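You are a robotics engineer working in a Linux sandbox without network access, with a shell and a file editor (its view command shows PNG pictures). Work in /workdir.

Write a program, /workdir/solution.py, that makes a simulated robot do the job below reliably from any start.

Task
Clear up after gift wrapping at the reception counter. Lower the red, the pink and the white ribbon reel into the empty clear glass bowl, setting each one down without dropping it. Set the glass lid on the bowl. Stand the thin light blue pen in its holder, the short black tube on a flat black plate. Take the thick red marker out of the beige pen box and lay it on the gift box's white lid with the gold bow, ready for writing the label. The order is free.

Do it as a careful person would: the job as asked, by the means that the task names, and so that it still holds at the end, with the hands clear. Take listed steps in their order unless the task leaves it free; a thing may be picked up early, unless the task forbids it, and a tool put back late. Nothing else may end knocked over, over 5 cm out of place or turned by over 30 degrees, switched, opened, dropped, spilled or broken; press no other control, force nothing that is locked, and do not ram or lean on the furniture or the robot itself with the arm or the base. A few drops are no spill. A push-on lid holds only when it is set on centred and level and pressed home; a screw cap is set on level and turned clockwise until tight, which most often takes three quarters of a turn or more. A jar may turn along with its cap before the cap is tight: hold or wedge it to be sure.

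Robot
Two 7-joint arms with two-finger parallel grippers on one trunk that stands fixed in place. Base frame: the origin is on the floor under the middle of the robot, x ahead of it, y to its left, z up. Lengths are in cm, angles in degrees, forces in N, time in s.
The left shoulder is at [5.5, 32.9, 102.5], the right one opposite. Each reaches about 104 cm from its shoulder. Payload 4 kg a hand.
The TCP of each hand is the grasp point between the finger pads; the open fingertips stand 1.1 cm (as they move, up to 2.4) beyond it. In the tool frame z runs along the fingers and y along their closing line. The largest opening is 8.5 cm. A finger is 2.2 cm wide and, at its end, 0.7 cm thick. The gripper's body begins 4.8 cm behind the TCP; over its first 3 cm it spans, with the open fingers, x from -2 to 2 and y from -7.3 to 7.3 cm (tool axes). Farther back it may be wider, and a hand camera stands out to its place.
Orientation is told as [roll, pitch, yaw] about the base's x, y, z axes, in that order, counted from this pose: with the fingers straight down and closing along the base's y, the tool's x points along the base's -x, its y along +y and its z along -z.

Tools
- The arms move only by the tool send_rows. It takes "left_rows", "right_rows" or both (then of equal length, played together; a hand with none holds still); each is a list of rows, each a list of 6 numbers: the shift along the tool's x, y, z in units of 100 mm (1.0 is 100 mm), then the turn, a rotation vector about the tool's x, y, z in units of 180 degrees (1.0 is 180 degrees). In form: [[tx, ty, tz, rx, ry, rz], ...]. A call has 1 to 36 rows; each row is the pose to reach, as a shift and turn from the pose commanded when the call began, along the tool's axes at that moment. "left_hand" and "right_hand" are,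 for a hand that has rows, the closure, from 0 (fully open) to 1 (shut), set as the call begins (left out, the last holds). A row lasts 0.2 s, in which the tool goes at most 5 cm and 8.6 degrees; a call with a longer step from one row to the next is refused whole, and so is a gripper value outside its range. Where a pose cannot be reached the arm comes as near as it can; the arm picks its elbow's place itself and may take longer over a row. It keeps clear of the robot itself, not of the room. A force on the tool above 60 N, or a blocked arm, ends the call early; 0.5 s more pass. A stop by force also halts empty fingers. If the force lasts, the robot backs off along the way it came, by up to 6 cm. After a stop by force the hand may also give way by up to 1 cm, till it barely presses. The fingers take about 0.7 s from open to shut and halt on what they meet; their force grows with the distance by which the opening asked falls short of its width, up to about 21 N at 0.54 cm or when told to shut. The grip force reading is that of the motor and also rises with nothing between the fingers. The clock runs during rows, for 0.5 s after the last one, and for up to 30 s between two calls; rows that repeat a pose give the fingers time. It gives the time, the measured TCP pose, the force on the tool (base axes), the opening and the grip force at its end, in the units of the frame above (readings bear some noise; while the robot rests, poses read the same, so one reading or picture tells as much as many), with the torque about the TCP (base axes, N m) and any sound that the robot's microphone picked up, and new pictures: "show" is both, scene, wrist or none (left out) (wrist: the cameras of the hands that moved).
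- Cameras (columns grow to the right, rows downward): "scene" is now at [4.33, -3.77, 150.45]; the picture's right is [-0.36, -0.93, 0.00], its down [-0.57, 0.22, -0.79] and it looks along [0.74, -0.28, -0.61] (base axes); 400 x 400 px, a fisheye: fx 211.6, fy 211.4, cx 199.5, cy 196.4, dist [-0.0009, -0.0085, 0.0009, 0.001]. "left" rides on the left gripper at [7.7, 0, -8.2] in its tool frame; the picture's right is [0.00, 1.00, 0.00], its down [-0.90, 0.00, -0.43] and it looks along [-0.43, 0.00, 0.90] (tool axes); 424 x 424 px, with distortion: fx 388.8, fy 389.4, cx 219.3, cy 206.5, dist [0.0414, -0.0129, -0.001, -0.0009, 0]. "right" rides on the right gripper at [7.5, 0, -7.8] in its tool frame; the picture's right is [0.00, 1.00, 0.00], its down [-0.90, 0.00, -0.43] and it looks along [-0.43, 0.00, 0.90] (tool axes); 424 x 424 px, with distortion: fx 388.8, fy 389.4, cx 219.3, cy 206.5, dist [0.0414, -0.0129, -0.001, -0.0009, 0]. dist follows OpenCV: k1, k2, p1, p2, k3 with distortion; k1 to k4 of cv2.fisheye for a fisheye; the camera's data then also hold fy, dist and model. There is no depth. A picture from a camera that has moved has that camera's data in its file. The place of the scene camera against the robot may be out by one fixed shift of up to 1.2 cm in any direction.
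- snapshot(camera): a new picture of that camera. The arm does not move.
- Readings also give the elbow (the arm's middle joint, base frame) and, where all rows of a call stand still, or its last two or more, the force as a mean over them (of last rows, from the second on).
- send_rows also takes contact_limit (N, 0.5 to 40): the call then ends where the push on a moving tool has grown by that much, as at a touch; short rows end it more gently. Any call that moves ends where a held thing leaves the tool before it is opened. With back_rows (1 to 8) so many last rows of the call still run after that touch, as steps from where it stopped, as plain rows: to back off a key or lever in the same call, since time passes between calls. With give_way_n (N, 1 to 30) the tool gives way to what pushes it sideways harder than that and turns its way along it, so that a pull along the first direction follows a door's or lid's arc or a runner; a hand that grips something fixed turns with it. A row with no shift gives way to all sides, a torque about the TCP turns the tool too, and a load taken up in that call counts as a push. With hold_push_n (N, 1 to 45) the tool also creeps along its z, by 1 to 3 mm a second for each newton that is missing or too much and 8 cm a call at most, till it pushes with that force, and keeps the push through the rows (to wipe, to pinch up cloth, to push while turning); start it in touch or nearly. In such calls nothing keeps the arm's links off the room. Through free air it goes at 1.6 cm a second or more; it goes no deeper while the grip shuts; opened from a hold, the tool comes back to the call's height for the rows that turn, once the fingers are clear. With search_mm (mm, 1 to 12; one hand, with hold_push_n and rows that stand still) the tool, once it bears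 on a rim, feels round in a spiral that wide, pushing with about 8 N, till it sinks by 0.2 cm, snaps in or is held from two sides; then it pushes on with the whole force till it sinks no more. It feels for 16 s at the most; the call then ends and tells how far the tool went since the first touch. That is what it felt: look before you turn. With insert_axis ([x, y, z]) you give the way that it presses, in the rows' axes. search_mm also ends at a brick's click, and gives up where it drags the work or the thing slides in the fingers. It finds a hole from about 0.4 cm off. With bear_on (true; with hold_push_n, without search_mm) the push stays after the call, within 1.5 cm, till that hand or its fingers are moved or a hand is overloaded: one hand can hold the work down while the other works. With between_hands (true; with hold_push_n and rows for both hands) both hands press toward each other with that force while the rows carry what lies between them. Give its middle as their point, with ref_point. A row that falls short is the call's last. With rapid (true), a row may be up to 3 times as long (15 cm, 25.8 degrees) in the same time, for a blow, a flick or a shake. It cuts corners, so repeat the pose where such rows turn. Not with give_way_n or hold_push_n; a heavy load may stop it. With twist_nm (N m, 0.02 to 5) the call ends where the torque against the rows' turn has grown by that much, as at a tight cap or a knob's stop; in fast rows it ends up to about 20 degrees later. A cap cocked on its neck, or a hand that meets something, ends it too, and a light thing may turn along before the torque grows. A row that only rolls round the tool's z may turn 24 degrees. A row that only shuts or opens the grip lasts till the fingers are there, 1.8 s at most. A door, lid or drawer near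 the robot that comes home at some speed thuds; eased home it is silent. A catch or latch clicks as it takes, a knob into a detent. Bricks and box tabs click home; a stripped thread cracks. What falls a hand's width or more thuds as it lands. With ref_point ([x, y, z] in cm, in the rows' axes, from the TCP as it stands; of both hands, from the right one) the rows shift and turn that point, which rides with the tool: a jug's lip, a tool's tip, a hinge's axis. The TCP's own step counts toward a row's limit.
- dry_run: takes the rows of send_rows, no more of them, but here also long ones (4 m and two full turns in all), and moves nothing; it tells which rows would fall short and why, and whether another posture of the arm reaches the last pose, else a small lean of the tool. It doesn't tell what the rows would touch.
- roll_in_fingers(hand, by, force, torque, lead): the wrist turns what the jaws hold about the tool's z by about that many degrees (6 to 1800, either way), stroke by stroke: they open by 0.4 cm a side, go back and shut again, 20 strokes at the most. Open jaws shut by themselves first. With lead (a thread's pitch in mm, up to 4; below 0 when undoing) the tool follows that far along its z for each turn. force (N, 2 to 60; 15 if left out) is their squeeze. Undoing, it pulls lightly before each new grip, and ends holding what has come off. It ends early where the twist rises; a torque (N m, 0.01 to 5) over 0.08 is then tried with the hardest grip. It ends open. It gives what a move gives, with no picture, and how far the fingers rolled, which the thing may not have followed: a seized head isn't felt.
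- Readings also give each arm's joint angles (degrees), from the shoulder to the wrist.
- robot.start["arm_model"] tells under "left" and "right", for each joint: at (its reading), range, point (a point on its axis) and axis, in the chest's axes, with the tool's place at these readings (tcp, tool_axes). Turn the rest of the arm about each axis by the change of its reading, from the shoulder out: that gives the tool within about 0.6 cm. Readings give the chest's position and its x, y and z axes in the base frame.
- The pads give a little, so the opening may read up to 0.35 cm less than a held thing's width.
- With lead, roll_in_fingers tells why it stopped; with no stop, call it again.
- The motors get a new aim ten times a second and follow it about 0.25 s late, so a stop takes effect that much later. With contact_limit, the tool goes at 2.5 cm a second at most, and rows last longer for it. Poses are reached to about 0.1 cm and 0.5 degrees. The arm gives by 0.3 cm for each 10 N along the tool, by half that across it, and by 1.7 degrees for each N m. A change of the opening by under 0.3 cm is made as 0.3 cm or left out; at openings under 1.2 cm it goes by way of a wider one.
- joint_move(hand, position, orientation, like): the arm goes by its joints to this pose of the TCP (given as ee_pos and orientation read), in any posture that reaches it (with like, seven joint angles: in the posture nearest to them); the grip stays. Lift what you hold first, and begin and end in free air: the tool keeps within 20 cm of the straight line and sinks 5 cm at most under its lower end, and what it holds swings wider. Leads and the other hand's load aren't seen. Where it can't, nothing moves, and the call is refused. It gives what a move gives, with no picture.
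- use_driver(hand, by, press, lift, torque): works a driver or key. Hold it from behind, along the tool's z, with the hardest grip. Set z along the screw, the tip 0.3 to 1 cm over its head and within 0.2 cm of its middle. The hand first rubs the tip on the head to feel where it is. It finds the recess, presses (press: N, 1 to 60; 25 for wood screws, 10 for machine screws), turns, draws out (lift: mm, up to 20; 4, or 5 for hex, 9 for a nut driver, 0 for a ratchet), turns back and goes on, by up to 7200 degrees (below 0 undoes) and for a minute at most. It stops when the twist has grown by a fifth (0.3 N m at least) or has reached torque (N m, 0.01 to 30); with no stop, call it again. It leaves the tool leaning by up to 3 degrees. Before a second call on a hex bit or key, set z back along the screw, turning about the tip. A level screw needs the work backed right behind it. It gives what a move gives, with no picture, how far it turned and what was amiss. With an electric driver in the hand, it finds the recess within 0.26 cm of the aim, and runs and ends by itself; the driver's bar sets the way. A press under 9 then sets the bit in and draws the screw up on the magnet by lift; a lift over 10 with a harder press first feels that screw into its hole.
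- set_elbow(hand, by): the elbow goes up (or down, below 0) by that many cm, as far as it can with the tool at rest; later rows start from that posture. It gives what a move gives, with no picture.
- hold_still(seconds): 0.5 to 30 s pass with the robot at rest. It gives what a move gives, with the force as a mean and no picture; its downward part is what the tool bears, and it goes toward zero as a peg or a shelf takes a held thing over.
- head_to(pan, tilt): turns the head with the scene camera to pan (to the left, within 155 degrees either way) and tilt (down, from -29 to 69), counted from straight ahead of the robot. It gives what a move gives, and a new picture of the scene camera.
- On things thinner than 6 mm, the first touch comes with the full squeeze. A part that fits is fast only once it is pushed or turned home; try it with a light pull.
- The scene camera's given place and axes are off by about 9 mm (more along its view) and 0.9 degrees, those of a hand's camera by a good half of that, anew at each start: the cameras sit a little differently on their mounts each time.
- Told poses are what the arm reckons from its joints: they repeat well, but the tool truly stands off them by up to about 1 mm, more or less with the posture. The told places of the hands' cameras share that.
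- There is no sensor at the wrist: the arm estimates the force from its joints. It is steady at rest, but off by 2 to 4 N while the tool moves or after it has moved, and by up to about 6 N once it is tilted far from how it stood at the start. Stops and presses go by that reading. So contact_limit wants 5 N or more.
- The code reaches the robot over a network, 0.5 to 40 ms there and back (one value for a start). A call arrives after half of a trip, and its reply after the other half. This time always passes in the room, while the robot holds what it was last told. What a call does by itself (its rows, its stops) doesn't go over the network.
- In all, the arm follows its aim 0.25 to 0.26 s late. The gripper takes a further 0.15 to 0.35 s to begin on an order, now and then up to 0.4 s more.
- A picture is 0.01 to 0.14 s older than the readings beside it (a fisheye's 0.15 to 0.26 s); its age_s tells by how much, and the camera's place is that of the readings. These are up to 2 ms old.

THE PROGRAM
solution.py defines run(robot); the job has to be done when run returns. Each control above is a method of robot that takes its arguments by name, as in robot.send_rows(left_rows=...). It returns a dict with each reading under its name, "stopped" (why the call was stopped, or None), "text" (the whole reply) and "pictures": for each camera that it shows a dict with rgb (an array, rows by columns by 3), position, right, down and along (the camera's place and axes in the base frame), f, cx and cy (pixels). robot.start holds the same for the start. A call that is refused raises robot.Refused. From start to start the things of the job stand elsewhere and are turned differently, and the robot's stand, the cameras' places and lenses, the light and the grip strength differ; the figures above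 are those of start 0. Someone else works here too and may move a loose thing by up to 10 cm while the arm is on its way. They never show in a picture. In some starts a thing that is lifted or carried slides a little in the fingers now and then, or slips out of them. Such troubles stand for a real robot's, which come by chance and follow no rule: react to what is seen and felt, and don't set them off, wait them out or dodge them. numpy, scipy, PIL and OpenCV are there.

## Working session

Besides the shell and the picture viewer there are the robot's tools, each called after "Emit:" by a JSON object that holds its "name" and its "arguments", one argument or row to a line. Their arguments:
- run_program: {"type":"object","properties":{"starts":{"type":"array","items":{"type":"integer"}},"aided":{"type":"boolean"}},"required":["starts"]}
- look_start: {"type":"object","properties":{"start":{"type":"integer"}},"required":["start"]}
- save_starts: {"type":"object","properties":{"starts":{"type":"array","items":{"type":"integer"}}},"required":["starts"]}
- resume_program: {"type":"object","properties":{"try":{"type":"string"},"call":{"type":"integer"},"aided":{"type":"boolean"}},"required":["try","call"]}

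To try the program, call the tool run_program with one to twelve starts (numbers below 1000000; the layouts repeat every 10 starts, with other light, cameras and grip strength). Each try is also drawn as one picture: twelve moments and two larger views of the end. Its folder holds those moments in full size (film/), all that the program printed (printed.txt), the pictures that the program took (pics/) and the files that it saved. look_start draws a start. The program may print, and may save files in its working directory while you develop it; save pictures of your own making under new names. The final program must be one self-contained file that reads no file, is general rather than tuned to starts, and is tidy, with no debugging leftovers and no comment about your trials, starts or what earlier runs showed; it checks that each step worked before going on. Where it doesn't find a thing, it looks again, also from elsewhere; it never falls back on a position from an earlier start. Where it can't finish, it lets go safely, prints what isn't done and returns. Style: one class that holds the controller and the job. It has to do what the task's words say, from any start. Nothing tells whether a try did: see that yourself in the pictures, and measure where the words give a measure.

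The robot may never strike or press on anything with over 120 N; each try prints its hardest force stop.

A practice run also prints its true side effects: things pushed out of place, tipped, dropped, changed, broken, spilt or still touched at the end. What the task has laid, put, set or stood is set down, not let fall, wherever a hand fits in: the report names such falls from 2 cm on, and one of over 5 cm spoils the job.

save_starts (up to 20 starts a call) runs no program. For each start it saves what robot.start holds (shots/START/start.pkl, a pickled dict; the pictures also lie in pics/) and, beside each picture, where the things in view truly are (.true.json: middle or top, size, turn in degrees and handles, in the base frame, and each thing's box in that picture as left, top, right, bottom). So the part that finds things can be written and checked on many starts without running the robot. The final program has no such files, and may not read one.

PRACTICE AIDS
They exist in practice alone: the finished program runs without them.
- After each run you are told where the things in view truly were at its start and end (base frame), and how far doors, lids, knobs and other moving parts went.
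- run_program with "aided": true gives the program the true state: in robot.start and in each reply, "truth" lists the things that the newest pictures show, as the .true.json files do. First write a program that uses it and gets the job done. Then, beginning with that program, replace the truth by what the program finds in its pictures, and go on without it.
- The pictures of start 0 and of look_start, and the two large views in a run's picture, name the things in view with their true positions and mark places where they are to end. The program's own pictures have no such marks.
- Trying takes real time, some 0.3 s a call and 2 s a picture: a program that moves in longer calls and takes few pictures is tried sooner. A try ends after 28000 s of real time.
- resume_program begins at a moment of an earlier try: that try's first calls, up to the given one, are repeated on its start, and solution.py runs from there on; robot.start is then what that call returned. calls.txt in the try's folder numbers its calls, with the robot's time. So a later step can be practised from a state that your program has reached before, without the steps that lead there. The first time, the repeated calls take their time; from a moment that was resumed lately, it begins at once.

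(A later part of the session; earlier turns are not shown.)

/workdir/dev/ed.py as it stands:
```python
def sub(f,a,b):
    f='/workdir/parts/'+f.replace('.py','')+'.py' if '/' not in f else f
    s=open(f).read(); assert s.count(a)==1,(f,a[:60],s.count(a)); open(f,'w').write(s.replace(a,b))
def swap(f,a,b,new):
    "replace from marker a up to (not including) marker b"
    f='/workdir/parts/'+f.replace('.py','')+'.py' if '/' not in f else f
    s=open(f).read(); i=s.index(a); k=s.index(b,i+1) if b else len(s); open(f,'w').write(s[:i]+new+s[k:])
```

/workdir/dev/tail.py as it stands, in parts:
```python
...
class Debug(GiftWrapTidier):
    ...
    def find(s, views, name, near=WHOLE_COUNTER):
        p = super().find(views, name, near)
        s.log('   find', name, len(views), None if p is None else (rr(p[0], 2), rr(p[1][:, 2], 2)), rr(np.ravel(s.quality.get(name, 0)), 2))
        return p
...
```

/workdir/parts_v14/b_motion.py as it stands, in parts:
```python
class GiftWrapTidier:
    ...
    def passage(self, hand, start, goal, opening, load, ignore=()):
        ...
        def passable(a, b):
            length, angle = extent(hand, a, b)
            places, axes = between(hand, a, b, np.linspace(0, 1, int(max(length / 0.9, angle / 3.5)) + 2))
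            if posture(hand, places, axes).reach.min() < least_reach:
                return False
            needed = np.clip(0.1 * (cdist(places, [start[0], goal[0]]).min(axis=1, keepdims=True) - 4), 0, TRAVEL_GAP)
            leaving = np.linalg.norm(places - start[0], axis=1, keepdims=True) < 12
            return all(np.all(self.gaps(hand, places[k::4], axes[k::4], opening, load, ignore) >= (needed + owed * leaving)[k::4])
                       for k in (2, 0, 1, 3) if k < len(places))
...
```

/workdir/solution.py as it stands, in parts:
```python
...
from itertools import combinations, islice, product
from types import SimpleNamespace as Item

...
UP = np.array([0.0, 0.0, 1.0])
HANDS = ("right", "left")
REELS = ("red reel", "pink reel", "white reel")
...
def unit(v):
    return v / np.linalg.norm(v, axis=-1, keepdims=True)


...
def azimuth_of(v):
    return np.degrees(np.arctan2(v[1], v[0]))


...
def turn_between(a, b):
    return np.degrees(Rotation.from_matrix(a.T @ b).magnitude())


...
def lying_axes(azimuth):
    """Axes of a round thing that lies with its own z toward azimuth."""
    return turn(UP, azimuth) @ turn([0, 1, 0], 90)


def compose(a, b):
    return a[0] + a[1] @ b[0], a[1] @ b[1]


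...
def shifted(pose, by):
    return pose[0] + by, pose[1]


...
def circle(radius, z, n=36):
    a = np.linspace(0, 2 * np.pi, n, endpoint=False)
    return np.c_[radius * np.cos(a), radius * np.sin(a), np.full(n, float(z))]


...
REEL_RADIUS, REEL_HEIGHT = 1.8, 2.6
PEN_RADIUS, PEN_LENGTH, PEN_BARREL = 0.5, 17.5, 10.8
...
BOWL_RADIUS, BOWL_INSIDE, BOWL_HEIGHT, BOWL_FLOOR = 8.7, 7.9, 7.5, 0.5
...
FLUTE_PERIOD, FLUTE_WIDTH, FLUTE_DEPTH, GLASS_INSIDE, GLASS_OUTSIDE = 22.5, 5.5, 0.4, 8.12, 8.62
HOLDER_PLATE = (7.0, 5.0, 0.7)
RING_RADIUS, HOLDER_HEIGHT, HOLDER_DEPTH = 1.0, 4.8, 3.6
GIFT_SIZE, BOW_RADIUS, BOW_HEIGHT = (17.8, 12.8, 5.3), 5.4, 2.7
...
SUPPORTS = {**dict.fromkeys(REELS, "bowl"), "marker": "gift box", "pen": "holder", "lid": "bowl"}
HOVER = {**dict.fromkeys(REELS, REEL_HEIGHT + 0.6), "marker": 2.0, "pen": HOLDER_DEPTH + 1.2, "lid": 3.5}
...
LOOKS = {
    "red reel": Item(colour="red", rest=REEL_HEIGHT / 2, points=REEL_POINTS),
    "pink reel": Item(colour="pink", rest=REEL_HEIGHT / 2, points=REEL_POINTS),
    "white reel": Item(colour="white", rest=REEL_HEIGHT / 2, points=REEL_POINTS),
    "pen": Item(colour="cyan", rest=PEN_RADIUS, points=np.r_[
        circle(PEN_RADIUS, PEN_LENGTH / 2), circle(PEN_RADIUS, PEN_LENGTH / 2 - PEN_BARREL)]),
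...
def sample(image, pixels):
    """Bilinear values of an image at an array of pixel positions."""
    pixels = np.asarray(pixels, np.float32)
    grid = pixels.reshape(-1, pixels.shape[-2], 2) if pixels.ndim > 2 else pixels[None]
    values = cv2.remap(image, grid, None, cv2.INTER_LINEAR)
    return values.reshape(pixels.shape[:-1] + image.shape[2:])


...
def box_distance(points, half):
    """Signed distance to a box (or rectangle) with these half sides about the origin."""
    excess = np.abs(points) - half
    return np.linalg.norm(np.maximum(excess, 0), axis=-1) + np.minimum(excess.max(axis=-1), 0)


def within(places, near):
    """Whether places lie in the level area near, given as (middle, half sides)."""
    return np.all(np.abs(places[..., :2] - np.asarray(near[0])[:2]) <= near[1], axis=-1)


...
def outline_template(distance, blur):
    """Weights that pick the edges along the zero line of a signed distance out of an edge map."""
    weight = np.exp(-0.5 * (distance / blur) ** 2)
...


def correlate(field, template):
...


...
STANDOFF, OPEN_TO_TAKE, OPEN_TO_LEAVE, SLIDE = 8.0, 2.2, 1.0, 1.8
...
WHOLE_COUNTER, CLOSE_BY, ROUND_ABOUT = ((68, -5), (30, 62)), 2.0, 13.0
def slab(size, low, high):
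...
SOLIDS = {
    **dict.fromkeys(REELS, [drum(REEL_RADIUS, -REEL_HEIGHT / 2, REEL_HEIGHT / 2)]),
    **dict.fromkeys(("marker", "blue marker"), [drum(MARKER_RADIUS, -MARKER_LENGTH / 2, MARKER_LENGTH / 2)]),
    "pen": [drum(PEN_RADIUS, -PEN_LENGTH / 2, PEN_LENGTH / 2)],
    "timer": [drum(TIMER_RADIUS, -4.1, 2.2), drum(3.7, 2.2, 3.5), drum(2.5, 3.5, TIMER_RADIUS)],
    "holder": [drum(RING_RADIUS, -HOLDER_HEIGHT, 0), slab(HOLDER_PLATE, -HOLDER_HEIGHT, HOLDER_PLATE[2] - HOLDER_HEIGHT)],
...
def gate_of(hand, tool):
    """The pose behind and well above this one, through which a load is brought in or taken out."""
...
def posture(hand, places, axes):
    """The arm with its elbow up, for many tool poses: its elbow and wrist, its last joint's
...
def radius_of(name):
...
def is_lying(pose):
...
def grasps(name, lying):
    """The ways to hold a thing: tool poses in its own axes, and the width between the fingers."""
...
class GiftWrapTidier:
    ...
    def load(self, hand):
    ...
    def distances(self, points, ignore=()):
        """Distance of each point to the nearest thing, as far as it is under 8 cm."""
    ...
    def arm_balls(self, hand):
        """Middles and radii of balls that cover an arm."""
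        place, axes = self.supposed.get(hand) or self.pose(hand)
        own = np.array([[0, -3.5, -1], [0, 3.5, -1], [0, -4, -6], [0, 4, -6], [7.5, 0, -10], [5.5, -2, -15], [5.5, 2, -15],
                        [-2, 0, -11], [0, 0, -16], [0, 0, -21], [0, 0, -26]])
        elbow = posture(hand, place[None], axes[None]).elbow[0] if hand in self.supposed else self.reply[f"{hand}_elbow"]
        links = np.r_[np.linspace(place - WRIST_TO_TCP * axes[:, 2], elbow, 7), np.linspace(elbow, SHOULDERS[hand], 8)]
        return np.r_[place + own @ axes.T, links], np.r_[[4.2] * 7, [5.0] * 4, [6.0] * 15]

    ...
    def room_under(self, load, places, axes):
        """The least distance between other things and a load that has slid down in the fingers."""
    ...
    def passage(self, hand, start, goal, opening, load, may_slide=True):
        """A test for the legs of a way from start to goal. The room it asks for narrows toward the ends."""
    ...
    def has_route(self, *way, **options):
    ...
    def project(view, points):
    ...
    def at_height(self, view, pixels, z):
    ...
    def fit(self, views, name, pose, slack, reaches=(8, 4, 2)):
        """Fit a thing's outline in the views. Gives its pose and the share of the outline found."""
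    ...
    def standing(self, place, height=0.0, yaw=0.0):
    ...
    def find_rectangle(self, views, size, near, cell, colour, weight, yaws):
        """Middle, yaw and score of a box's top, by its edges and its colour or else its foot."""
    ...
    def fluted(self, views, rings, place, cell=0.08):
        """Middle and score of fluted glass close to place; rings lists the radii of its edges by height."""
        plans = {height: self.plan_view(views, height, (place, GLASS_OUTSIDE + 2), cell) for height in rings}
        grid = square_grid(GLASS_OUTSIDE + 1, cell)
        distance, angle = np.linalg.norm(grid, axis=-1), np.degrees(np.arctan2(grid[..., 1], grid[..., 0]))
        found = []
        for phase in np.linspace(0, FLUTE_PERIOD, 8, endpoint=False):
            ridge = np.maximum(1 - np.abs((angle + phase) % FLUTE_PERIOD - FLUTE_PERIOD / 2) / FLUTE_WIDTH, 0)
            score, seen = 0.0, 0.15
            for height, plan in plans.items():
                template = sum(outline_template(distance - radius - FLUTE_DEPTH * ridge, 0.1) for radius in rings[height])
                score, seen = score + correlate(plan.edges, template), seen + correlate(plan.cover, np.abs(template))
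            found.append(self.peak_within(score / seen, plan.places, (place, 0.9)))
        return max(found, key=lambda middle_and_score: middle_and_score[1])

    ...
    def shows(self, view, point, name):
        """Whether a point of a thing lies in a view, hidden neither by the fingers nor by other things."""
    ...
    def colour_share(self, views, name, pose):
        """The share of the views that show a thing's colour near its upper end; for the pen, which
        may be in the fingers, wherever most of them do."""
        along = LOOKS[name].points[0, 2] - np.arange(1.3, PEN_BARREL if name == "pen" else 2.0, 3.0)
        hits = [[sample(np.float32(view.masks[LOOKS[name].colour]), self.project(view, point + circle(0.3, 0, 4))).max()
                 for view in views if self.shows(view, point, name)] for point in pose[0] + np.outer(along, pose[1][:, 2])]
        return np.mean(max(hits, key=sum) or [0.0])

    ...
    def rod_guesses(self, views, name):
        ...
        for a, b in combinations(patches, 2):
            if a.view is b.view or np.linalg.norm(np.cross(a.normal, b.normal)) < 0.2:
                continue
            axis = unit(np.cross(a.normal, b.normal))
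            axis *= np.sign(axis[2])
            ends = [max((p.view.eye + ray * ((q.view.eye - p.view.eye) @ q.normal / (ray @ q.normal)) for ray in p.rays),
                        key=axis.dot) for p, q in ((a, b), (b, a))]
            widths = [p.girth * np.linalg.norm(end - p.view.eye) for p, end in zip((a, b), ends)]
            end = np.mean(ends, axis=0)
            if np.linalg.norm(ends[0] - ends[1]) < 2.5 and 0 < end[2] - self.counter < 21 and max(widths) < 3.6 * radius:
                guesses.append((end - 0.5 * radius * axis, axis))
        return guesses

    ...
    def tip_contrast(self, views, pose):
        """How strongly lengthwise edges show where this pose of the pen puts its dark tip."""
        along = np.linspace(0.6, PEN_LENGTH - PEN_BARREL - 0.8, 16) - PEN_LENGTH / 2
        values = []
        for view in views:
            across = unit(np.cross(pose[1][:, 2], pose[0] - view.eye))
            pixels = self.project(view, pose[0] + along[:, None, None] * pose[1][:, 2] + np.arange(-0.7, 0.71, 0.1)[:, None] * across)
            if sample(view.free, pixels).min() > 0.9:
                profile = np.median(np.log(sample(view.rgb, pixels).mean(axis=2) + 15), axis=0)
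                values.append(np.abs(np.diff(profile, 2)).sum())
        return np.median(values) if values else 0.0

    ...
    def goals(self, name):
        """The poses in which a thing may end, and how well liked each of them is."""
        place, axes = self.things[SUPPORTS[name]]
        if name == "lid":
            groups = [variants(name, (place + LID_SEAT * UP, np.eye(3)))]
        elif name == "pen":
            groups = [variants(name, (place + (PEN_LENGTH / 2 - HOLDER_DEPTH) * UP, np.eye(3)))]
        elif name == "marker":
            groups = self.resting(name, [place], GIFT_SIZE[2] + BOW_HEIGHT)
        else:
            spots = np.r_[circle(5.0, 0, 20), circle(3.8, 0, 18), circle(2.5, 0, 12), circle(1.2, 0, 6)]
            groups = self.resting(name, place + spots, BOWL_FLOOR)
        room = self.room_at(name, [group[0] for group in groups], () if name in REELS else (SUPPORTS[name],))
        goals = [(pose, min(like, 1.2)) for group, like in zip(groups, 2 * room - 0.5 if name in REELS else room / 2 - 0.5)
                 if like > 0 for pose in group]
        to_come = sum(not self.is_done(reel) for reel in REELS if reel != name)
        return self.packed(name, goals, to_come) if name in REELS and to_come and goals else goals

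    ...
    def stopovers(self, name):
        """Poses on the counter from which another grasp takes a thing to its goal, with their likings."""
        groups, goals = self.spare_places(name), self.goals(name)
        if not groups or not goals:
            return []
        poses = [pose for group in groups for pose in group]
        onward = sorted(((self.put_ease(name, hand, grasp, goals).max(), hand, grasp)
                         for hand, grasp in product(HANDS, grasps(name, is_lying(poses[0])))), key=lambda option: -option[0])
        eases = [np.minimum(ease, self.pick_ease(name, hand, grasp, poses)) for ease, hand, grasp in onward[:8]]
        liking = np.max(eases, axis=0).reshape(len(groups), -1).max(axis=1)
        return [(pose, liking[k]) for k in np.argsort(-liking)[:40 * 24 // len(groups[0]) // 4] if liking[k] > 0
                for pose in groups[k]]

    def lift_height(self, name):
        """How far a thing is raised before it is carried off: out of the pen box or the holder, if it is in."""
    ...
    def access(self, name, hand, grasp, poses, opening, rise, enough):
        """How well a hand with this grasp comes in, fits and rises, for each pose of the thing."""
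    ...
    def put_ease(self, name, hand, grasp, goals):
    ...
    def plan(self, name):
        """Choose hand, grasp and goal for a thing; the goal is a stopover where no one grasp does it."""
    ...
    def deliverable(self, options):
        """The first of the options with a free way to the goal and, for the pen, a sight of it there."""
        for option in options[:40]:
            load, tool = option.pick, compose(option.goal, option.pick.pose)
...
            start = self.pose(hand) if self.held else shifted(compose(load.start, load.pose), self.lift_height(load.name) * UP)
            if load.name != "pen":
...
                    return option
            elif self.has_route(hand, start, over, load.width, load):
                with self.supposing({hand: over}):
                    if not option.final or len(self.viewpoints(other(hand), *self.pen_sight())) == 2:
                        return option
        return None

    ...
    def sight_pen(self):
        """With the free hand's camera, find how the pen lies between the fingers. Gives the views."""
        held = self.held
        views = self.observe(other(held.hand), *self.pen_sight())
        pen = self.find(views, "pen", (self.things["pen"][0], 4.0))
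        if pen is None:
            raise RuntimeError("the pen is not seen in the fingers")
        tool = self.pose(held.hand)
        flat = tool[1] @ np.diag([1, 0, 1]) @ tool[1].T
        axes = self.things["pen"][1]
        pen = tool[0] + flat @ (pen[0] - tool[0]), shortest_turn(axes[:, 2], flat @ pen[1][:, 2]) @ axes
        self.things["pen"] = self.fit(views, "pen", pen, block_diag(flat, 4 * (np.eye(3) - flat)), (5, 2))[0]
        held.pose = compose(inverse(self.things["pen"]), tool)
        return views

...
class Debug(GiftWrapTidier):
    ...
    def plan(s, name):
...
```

```bash
cd /workdir && python3 - <<'EOF'
import sys; sys.path.insert(0,'dev')
from ed import *
sub('f_job','pen = self.find(views, "pen", (self.things["pen"][0], 4.0))','pen = self.find(views, "pen", (self.things["pen"][0], PEN_LENGTH / 2))')
EOF
cat > build.sh <<'EOF'
#!/bin/bash
# build.sh: final file (debug-only quality lines removed); build.sh X: with the debug tail and dev/X.py
cd /workdir
if [ -z "$1" ]; then cat parts/[a-z]*.py | grep -v "self.quality" > solution.py; else cat parts/[a-y]*.py dev/tail.py dev/$1.py > solution.py; fi
python3 -m py_compile solution.py
EOF
./build.sh && wc solution.py && python3 - <<'EOF'
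import re,ast,collections
s=open('/workdir/solution.py').read()
words=collections.Counter(re.findall(r'[A-Za-z_]\w*',s))
t=ast.parse(s); names=set()
for n in ast.walk(t):
    if isinstance(n,(ast.FunctionDef,ast.ClassDef)): names.add(n.name)
    if isinstance(n,ast.Name) and isinstance(n.ctx,ast.Store): names.add(n.id)
    if isinstance(n,ast.alias): names.add(n.asname or n.name)
print('unused:',[n for n in names if words[n]==1])
for f in ast.walk(t):
    if isinstance(f,ast.FunctionDef):
        used={n.id for n in ast.walk(f) if isinstance(n,ast.Name) and isinstance(n.ctx,ast.Load)}
        st={n.id for n in ast.walk(f) if isinstance(n,ast.Name) and isinstance(n.ctx,ast.Store)}|{a.arg for a in f.args.args}
        u=st-used-{'_','self'}
        if u: print(f.name,u)
EOF
for f in parts/*.py; do awk -v f=$(basename $f .py) 'length>120 && !/self.quality/{print f":"FNR": "$0}' $f; done
```

```text
  1863  12122 101869 solution.py
unused: ['__init__', 'run']
goals {'axes'}
a_head:293:     "holder": [drum(RING_RADIUS, -HOLDER_HEIGHT, 0), slab(HOLDER_PLATE, -HOLDER_HEIGHT, HOLDER_PLATE[2] - HOLDER_HEIGHT)],
a_head:307:     return np.min([box_distance((radial if len(low) == 2 else points) - np.add(low, high) / 2, np.subtract(high, low) / 2)
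b_motion:156:         own = np.array([[0, -3.5, -1], [0, 3.5, -1], [0, -4, -6], [0, 4, -6], [7.5, 0, -10], [5.5, -2, -15], [5.5, 2, -15],
b_motion:158:         elbow = posture(hand, place[None], axes[None]).elbow[0] if hand in self.supposed else self.reply[f"{hand}_elbow"]
b_motion:173:         spare = np.minimum(self.distances(points, ignore) + self.leeway, points[..., 2] - self.counter + 1.2 * low * (room < 0.25))
b_motion:216:             if posture(hand, places, axes).reach.min() < least_reach or self.room_under(load, places, axes) < least_room:
c_vision:165:             x = least_squares(lambda x: np.r_[misses(x) * weight * trust, 0.3 * x], x, method="lm", max_nfev=8 * len(x) + 8).x
d_find:60:         place, yaw, score = self.find_rectangle(views, size, (place, 1.5), 0.2, colour, weight, yaw + np.arange(-3, 3.1, 0.5))
d_find:77:                 template = sum(outline_template(distance - radius - FLUTE_DEPTH * ridge, 0.1) for radius in rings[height])
d_find:85:         rough = correlate(plan.edges, outline_template(distance - (GLASS_INSIDE + GLASS_OUTSIDE + FLUTE_DEPTH) / 2, 0.3))
d_find:97:         return max((self.fluted(views, rings, place) for place in guesses), key=lambda middle_and_score: middle_and_score[1])
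d_find:115:         rough = np.where(within(rim.places, (bowl, BOWL_RADIUS)), -1, np.minimum(by_rim, by_top) + 0.3 * (by_rim + by_top))
d_find:148:         pose, share = self.fit(views, name, self.standing(place, floor + REEL_HEIGHT / 2), [1, 1, 0, 0, 0, 0], (7, 4, 2))
d_find:164:             guesses.append((np.mean([self.at_height(s.view, s.pixel, height) for s in group], axis=0), [s.view for s in group]))
d_find:187:                  for view in views if self.shows(view, point, name)] for point in pose[0] + np.outer(along, pose[1][:, 2])]
d_find:222:             ends = [max((p.view.eye + ray * ((q.view.eye - p.view.eye) @ q.normal / (ray @ q.normal)) for ray in p.rays),
d_find:226:             if np.linalg.norm(ends[0] - ends[1]) < 2.5 and 0 < end[2] - self.counter < 21 and max(widths) < 3.6 * radius:
d_find:270:             pose, slack = (self.standing(pose[0], radius_of(name))[0], lying_axes(azimuth_of(pose[1][:, 2]))), [1, 1, 0, 0, 0, 3]
d_find:296:             pixels = self.project(view, pose[0] + along[:, None, None] * pose[1][:, 2] + np.arange(-0.7, 0.71, 0.1)[:, None] * across)
d_find:307:         bare &= (plan.places[..., 0] < stands[:, 0].max() - 4) & (np.abs(plan.places[..., 1] - WHOLE_COUNTER[0][1]) < 35)
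d_find:325:             markers = [self.things[n][0] for n in ("marker", "blue marker") if n in self.things and self.things[n][1][2, 2] > 0.7]
e_plan:29:         goals = [(pose, min(like, 1.2)) for group, like in zip(groups, 2 * room - 0.5 if name in REELS else room / 2 - 0.5)
e_plan:47:                 fingers = np.array([solid_distance(name, points - spot).reshape(len(good), -1).min(axis=1) for spot in spots])
e_plan:86:                          for hand, grasp in product(HANDS, grasps(name, is_lying(poses[0])))), key=lambda option: -option[0])
e_plan:111:         ease = np.where(np.all([posture(hand, places + shift, axes).reach > 0 for shift in shifts[:3]], axis=0), 2.0, -1.0)
e_plan:123:         fits = self.access(name, hand, grasp, [pose for pose, _ in goals], grasp.width + OPEN_TO_LEAVE, HOVER[name], 1.0)
e_plan:150:             found += [Item(pick=pick, goal=goals[k][0], final=final, ease=min(pick.ease, eases[k]) + 0.1 * (pick.ease * eases[k]))
e_plan:159:             start = self.pose(hand) if self.held else shifted(compose(load.start, load.pose), self.lift_height(load.name) * UP)
e_plan:161:                 if self.passage(hand, gate, over, load.width, load, False)(gate, over) and self.has_route(hand, start, gate, load.width, load):
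e_plan:180:             return box_distance(place[:2], np.array(GIFT_SIZE[:2]) / 2) < -0.5 and 0 < place[2] < 4.6 and abs(axes[2, 2]) < 0.4
f_job:83:             way = 0.2 * np.linalg.norm(places - last[0], axis=1) + 0.05 * np.array([turn_between(a, last[1]) for a in axes])
f_job:121:         """Whether the views show a thing where it was. All but glass, which they show less well, is brought up to date."""
```

```bash
cd /workdir/dev && cp -r ../parts ../parts_v17 && python3 - <<'EOF'
from ed import *
sub('a_head','''-HOLDER_HEIGHT, 0), slab(HOLDER_PLATE''','''-HOLDER_HEIGHT, 0),
               slab(HOLDER_PLATE''')
sub('a_head','''    return np.min([box_distance((radial if len(low) == 2 else points) - np.add(low, high) / 2, np.subtract(high, low) / 2)
                   for low, high in SOLIDS[name]], axis=0)''','''    boxes = [(np.add(low, high) / 2, np.subtract(high, low) / 2) for low, high in SOLIDS[name]]
    return np.min([box_distance((radial if len(half) == 2 else points) - middle, half)
                   for middle, half in boxes], axis=0)''')
swap('b_motion','        own = np.array([[0, -3.5, -1]','        links = np.r_[','''        own = np.array([[0, -3.5, -1], [0, 3.5, -1], [0, -4, -6], [0, 4, -6], [7.5, 0, -10], [5.5, -2, -15],
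                        [5.5, 2, -15], [-2, 0, -11], [0, 0, -16], [0, 0, -21], [0, 0, -26]])
        elbow = self.reply[f"{hand}_elbow"]
        if hand in self.supposed:
            elbow = posture(hand, place[None], axes[None]).elbow[0]
''')
sub('b_motion','''        spare = np.minimum(self.distances(points, ignore) + self.leeway, points[..., 2] - self.counter + 1.2 * low * (room < 0.25))
''','''        heights = points[..., 2] - self.counter + 1.2 * low * (room < 0.25)
        spare = np.minimum(self.distances(points, ignore) + self.leeway, heights)
''')
sub('b_motion','''            if posture(hand, places, axes).reach.min() < least_reach or self.room_under(load, places, axes) < least_room:
                return False
''','''            if posture(hand, places, axes).reach.min() < least_reach:
                return False
            if self.room_under(load, places, axes) < least_room:
                return False
''')
sub('c_vision','''0.3 * x], x, method="lm", max_nfev''','''0.3 * x], x,
                              method="lm", max_nfev''')
sub('d_find','''        place, yaw, score = self.find_rectangle(views, size, (place, 1.5), 0.2, colour, weight, yaw + np.arange(-3, 3.1, 0.5))
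''','''        yaws = yaw + np.arange(-3, 3.1, 0.5)
        place, yaw, score = self.find_rectangle(views, size, (place, 1.5), 0.2, colour, weight, yaws)
''')
sub('d_find','''sum(outline_template(distance - radius - FLUTE_DEPTH * ridge, 0.1) for radius in rings[height])''','''sum(outline_template(distance - FLUTE_DEPTH * ridge - r, 0.1) for r in rings[height])''')
sub('d_find','''        rough = correlate(plan.edges, outline_template(distance - (GLASS_INSIDE + GLASS_OUTSIDE + FLUTE_DEPTH) / 2, 0.3))
''','''        mean_radius = (GLASS_INSIDE + GLASS_OUTSIDE + FLUTE_DEPTH) / 2
        rough = correlate(plan.edges, outline_template(distance - mean_radius, 0.3))
''')
sub('d_find','''for place in guesses), key=lambda middle_and_score: middle_and_score[1])''','''for place in guesses), key=itemgetter(1))''')
sub('d_find','''max(found, key=lambda middle_and_score: middle_and_score[1])''','''max(found, key=itemgetter(1))''')
sub('a_head','from types import','from operator import itemgetter\nfrom types import')
sub('d_find','''        rough = np.where(within(rim.places, (bowl, BOWL_RADIUS)), -1, np.minimum(by_rim, by_top) + 0.3 * (by_rim + by_top))
''','''        rough = np.minimum(by_rim, by_top) + 0.3 * (by_rim + by_top)
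        rough[within(rim.places, (bowl, BOWL_RADIUS))] = -1
''')
sub('d_find','''        pose, share = self.fit(views, name, self.standing(place, floor + REEL_HEIGHT / 2), [1, 1, 0, 0, 0, 0], (7, 4, 2))
''','''        start = self.standing(place, floor + REEL_HEIGHT / 2)
        pose, share = self.fit(views, name, start, [1, 1, 0, 0, 0, 0], (7, 4, 2))
''')
sub('d_find','''            guesses.append((np.mean([self.at_height(s.view, s.pixel, height) for s in group], axis=0), [s.view for s in group]))
''','''            place = np.mean([self.at_height(s.view, s.pixel, height) for s in group], axis=0)
            guesses.append((place, [s.view for s in group]))
''')
swap('d_find','        hits = [[sample(np.float32','        return np.mean(max(hits','''        colour, points = LOOKS[name].colour, pose[0] + np.outer(along, pose[1][:, 2])
        hits = [[sample(np.float32(view.masks[colour]), self.project(view, point + circle(0.3, 0, 4))).max()
                 for view in views if self.shows(view, point, name)] for point in points]
''')
sub('d_find','''            ends = [max((p.view.eye + ray * ((q.view.eye - p.view.eye) @ q.normal / (ray @ q.normal)) for ray in p.rays),
                        key=axis.dot) for p, q in ((a, b), (b, a))]
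''','''            ends = [max((p.view.eye + ray * ((q.view.eye - p.view.eye) @ q.normal / (ray @ q.normal))
                         for ray in p.rays), key=axis.dot) for p, q in ((a, b), (b, a))]
''')
sub('d_find','''            end = np.mean(ends, axis=0)
            if np.linalg.norm(ends[0] - ends[1]) < 2.5 and 0 < end''','''            end, spread = np.mean(ends, axis=0), np.linalg.norm(ends[0] - ends[1])
            if spread < 2.5 and 0 < end''')
sub('d_find','''            pose, slack = (self.standing(pose[0], radius_of(name))[0], lying_axes(azimuth_of(pose[1][:, 2]))), [1, 1, 0, 0, 0, 3]
''','''            pose = self.standing(pose[0], radius_of(name))[0], lying_axes(azimuth_of(pose[1][:, 2]))
            slack = [1, 1, 0, 0, 0, 3]
''')
sub('d_find','''            across = unit(np.cross(pose[1][:, 2], pose[0] - view.eye))
            pixels = self.project(view, pose[0] + along[:, None, None] * pose[1][:, 2] + np.arange(-0.7, 0.71, 0.1)[:, None] * across)
''','''            across = np.outer(np.arange(-0.7, 0.71, 0.1), unit(np.cross(pose[1][:, 2], pose[0] - view.eye)))
            pixels = self.project(view, pose[0] + along[:, None, None] * pose[1][:, 2] + across)
''')
sub('d_find','''        bare &= (plan.places[..., 0] < stands[:, 0].max() - 4) & (np.abs(plan.places[..., 1] - WHOLE_COUNTER[0][1]) < 35)
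''','''        bare &= within(plan.places, (WHOLE_COUNTER[0], 34.5)) & (plan.places[..., 0] < stands[:, 0].max() - 4)
''')
sub('d_find','''            markers = [self.things[n][0] for n in ("marker", "blue marker") if n in self.things and self.things[n][1][2, 2] > 0.7]
''','''            markers = [self.things[n][0] for n in ("marker", "blue marker")
                       if n in self.things and self.things[n][1][2, 2] > 0.7]
''')
sub('e_plan','''        goals = [(pose, min(like, 1.2)) for group, like in zip(groups, 2 * room - 0.5 if name in REELS else room / 2 - 0.5)
                 if like > 0 for pose in group]
''','''        likes = (2 * room if name in REELS else room / 2) - 0.5
        goals = [(pose, min(like, 1.2)) for group, like in zip(groups, likes) if like > 0 for pose in group]
''')
sub('e_plan','''        place, axes = self.things[SUPPORTS[name]]
        if name == "lid":
            groups''','''        place = self.things[SUPPORTS[name]][0]
        if name == "lid":
            groups''')
sub('e_plan','''.reshape(len(good), -1).min(axis=1) for spot in spots])''','''.reshape(len(good), -1).min(axis=1)
                                    for spot in spots])''')
sub('e_plan','''        onward = sorted(((self.put_ease(name, hand, grasp, goals).max(), hand, grasp)
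                         for hand, grasp in product(HANDS, grasps(name, is_lying(poses[0])))), key=lambda option: -option[0])
''','''        onward = [(self.put_ease(name, hand, grasp, goals).max(), hand, grasp)
                  for hand, grasp in product(HANDS, grasps(name, is_lying(poses[0])))]
        onward.sort(key=itemgetter(0), reverse=True)
''')
sub('e_plan','''        ease = np.where(np.all([posture(hand, places + shift, axes).reach > 0 for shift in shifts[:3]], axis=0), 2.0, -1.0)
''','''        reached = np.all([posture(hand, places + shift, axes).reach > 0 for shift in shifts[:3]], axis=0)
        ease = np.where(reached, 2.0, -1.0)
''')
sub('e_plan','''        fits = self.access(name, hand, grasp, [pose for pose, _ in goals], grasp.width + OPEN_TO_LEAVE, HOVER[name], 1.0)
        return np.minimum([like for _, like in goals], fits) *''','''        poses, likes = zip(*goals)
        fits = self.access(name, hand, grasp, poses, grasp.width + OPEN_TO_LEAVE, HOVER[name], 1.0)
        return np.minimum(likes, fits) *''')
sub('e_plan','''final=final, ease=min(pick.ease, eases[k]) + 0.1 * (pick.ease * eases[k]))''','''final=final,
                           ease=min(pick.ease, eases[k]) + 0.1 * pick.ease * eases[k])''')
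swap('e_plan','            hand, gate, over = load.hand','            elif self.has_route(hand, start, over','''            hand, gate, over = load.hand, gate_of(load.hand, tool), shifted(tool, HOVER[load.name] * UP)
            lifted = shifted(compose(load.start, load.pose), self.lift_height(load.name) * UP)
            start = self.pose(hand) if self.held else lifted
            if load.name != "pen":
                way_in = self.passage(hand, gate, over, load.width, load, may_slide=False)
                if way_in(gate, over) and self.has_route(hand, start, gate, load.width, load):
                    return option
''')
sub('e_plan','''            return box_distance(place[:2], np.array(GIFT_SIZE[:2]) / 2) < -0.5 and 0 < place[2] < 4.6 and abs(axes[2, 2]) < 0.4
''','''            over_lid = box_distance(place[:2], np.array(GIFT_SIZE[:2]) / 2) < -0.5
            return over_lid and 0 < place[2] < 4.6 and abs(axes[2, 2]) < 0.4
''')
sub('f_job','''            way = 0.2 * np.linalg.norm(places - last[0], axis=1) + 0.05 * np.array([turn_between(a, last[1]) for a in axes])
''','''            way = 0.2 * np.linalg.norm(places - last[0], axis=1) + [0.05 * turn_between(a, last[1]) for a in axes]
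''')
sub('f_job','''"""Whether the views show a thing where it was. All but glass, which they show less well, is brought up to date."""''','''"""Whether the views show a thing where it was. All but glass, which shows less well, is updated."""''')
EOF
cd .. && ./build.sh && awk 'length>120{print FNR": "$0}' solution.py; cd dev && export OMP_NUM_THREADS=1 OPENBLAS_NUM_THREADS=1; (timeout 500 python3 rep.py '016_start6[19]' > /tmp/rep.txt 2>&1 &); timeout 300 python3 mc.py 0 4; sleep 100; tail -15 /tmp/rep.txt | cut -c1-200; cat rep.py | head -30
```

```text
0 31 ok redR 0.59 pinR 0.57 whiR 0.54 marR 0.77 penL 1.37 [lid [63.9  6.2]] lidR 1.47 13s
1 34 ok redR 0.42 pinR 0.48 [bowl None] whi*L 0.13 whiR 0.45 marR 0.71 penL 0.45 lidR 1.47 11s
2 35 ok redR 1.00 pinR 0.24 whi*L 0.84 whiR 1.25 marR 0.82 penL 1.36 [lid [68.6  7.1]] lidR 1.47 20s
3 38 ok redR 0.59 pinR 0.57 whi*L 0.59 whiR 0.51 marR 0.86 [pen [61.2  2.8]] penL 0.68 lidR 1.47 15s
61 54 pink reel 2  None [0.5] prior [4.05 2.73] 0.0s
61 55 bowl 1 was None None [0.16] prior [-0.13  0.12] 1.3s
/workdir/runs/016_start61 43 fine
69 17 bowl 1 was None None [0.09] prior [-1.3  -7.19] 1.3s
69 25 bowl 1 was None None [0.1] prior [-1.41 -5.05] 1.3s
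69 27 pink reel 2  [0.31 0.08] [0.81] prior [-1.41 -5.13] 0.0s
69 32 marker 2  [-4.1 -0.7] [ 4.   18.47] prior [-13.58   1.93] 0.2s
69 35 pen 2  [-0.1  -0.48] [ 0.   15.14] prior [ 0.19 -0.11] 0.0s
69 47 bowl 1 was None None [0.18] prior [-3.55  0.59] 1.4s
69 47 red reel 1 was None None [0.5] prior [ 1.3 -0.6] 0.0s
69 47 pink reel 1 was None None [0.5] prior [-3.46  0.65] 0.0s
69 47 white reel 1 was None None [0.5] prior [-3.52  0.61] 0.0s
69 49 red reel 2  [ 0.36 -0.16] [0.96] prior [-3.5  0.6] 0.1s
69 49 pink reel 2  [ 0.39 -0.07] [1.04] prior [-3.46  0.65] 0.1s
/workdir/runs/016_start69 45 fine
# replay the logged 1/2-view finds of runs against truth: rep.py 'runglob' [name filter] ; prints only doubtful ones unless 'all'
from off import *
import re
TN={'bowl':'crystal bowl','lid':'crystal lid','pen':'desk pen','holder':'penstand','gift box':'gift box lid','marker':'marker'}
def cases(d):
    shot=0; out=[]
    for l in open(d+'/log.txt'):
        m=re.match(r'   shot (\d+)',l)
        if m: shot=int(m[1])
        m=re.match(r'   find (\D+) ([123]) (None|\()',l)
        if m and (shot,m[1]) not in [c[:2] for c in out]: out.append((shot,m[1],int(m[2]),m[3]=='None'))
    return out
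def truth(S,idx,name,near):
    key=TN.get(name,'ribbon spool')
    c=[np.array(t.get('centre',t.get('top'))) for i in idx for t in S[i]['truth'] or [] if t['name']==key or (name=='marker' and 'marker' in t['name'])]
    return min(c,key=lambda p:np.linalg.norm((p-near)[:2])) if c else None
if __name__=='__main__':
  for d in sorted(glob.glob('/workdir/runs/'+sys.argv[1])):
    S=pickle.load(open(d+'/sv.pkl','rb')); n_ok=0
    for shot,name,n,was in cases(d):
        if len(sys.argv)>2 and not re.search(sys.argv[2],name): continue
        s=S[shot]; j=fresh(); j.calibrated=True; j.mount=s['mount']; j.counter=s['counter']; j.things=dict(s['things'])
        if name not in j.things: continue
        idx=range(shot-n+1,shot+1); V=views_of(j,[S[i] for i in idx]); t=time.time()
        p=j.find(V,name,(j.things[name][0],2.0 if n==1 else 13)); t=time.time()-t
        g=truth(S,idx,name,j.things[name][0] if p is None else p[0])
        e=None if p is None or g is None else (p[0]-g)[:2]
        if e is None or np.linalg.norm(e)>0.3 or 'all' in sys.argv: print(d[-2:],shot,name,n,'was None' if was else '',e,np.round(np.ravel(j.quality.get(name,0)),2),'prior',None if g is None else (j.things[name][0]-g)[:2],'%.1fs'%t)
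        else: n_ok+=1
    print(d,n_ok,'fine')
```

```bash
cd /workdir && ./build.sh && cp -r parts parts_v18 && cp solution.py /workdir/dev/solution_v18.py && grep -c "quality\|pickle\|open(" solution.py
```

```text
0
```

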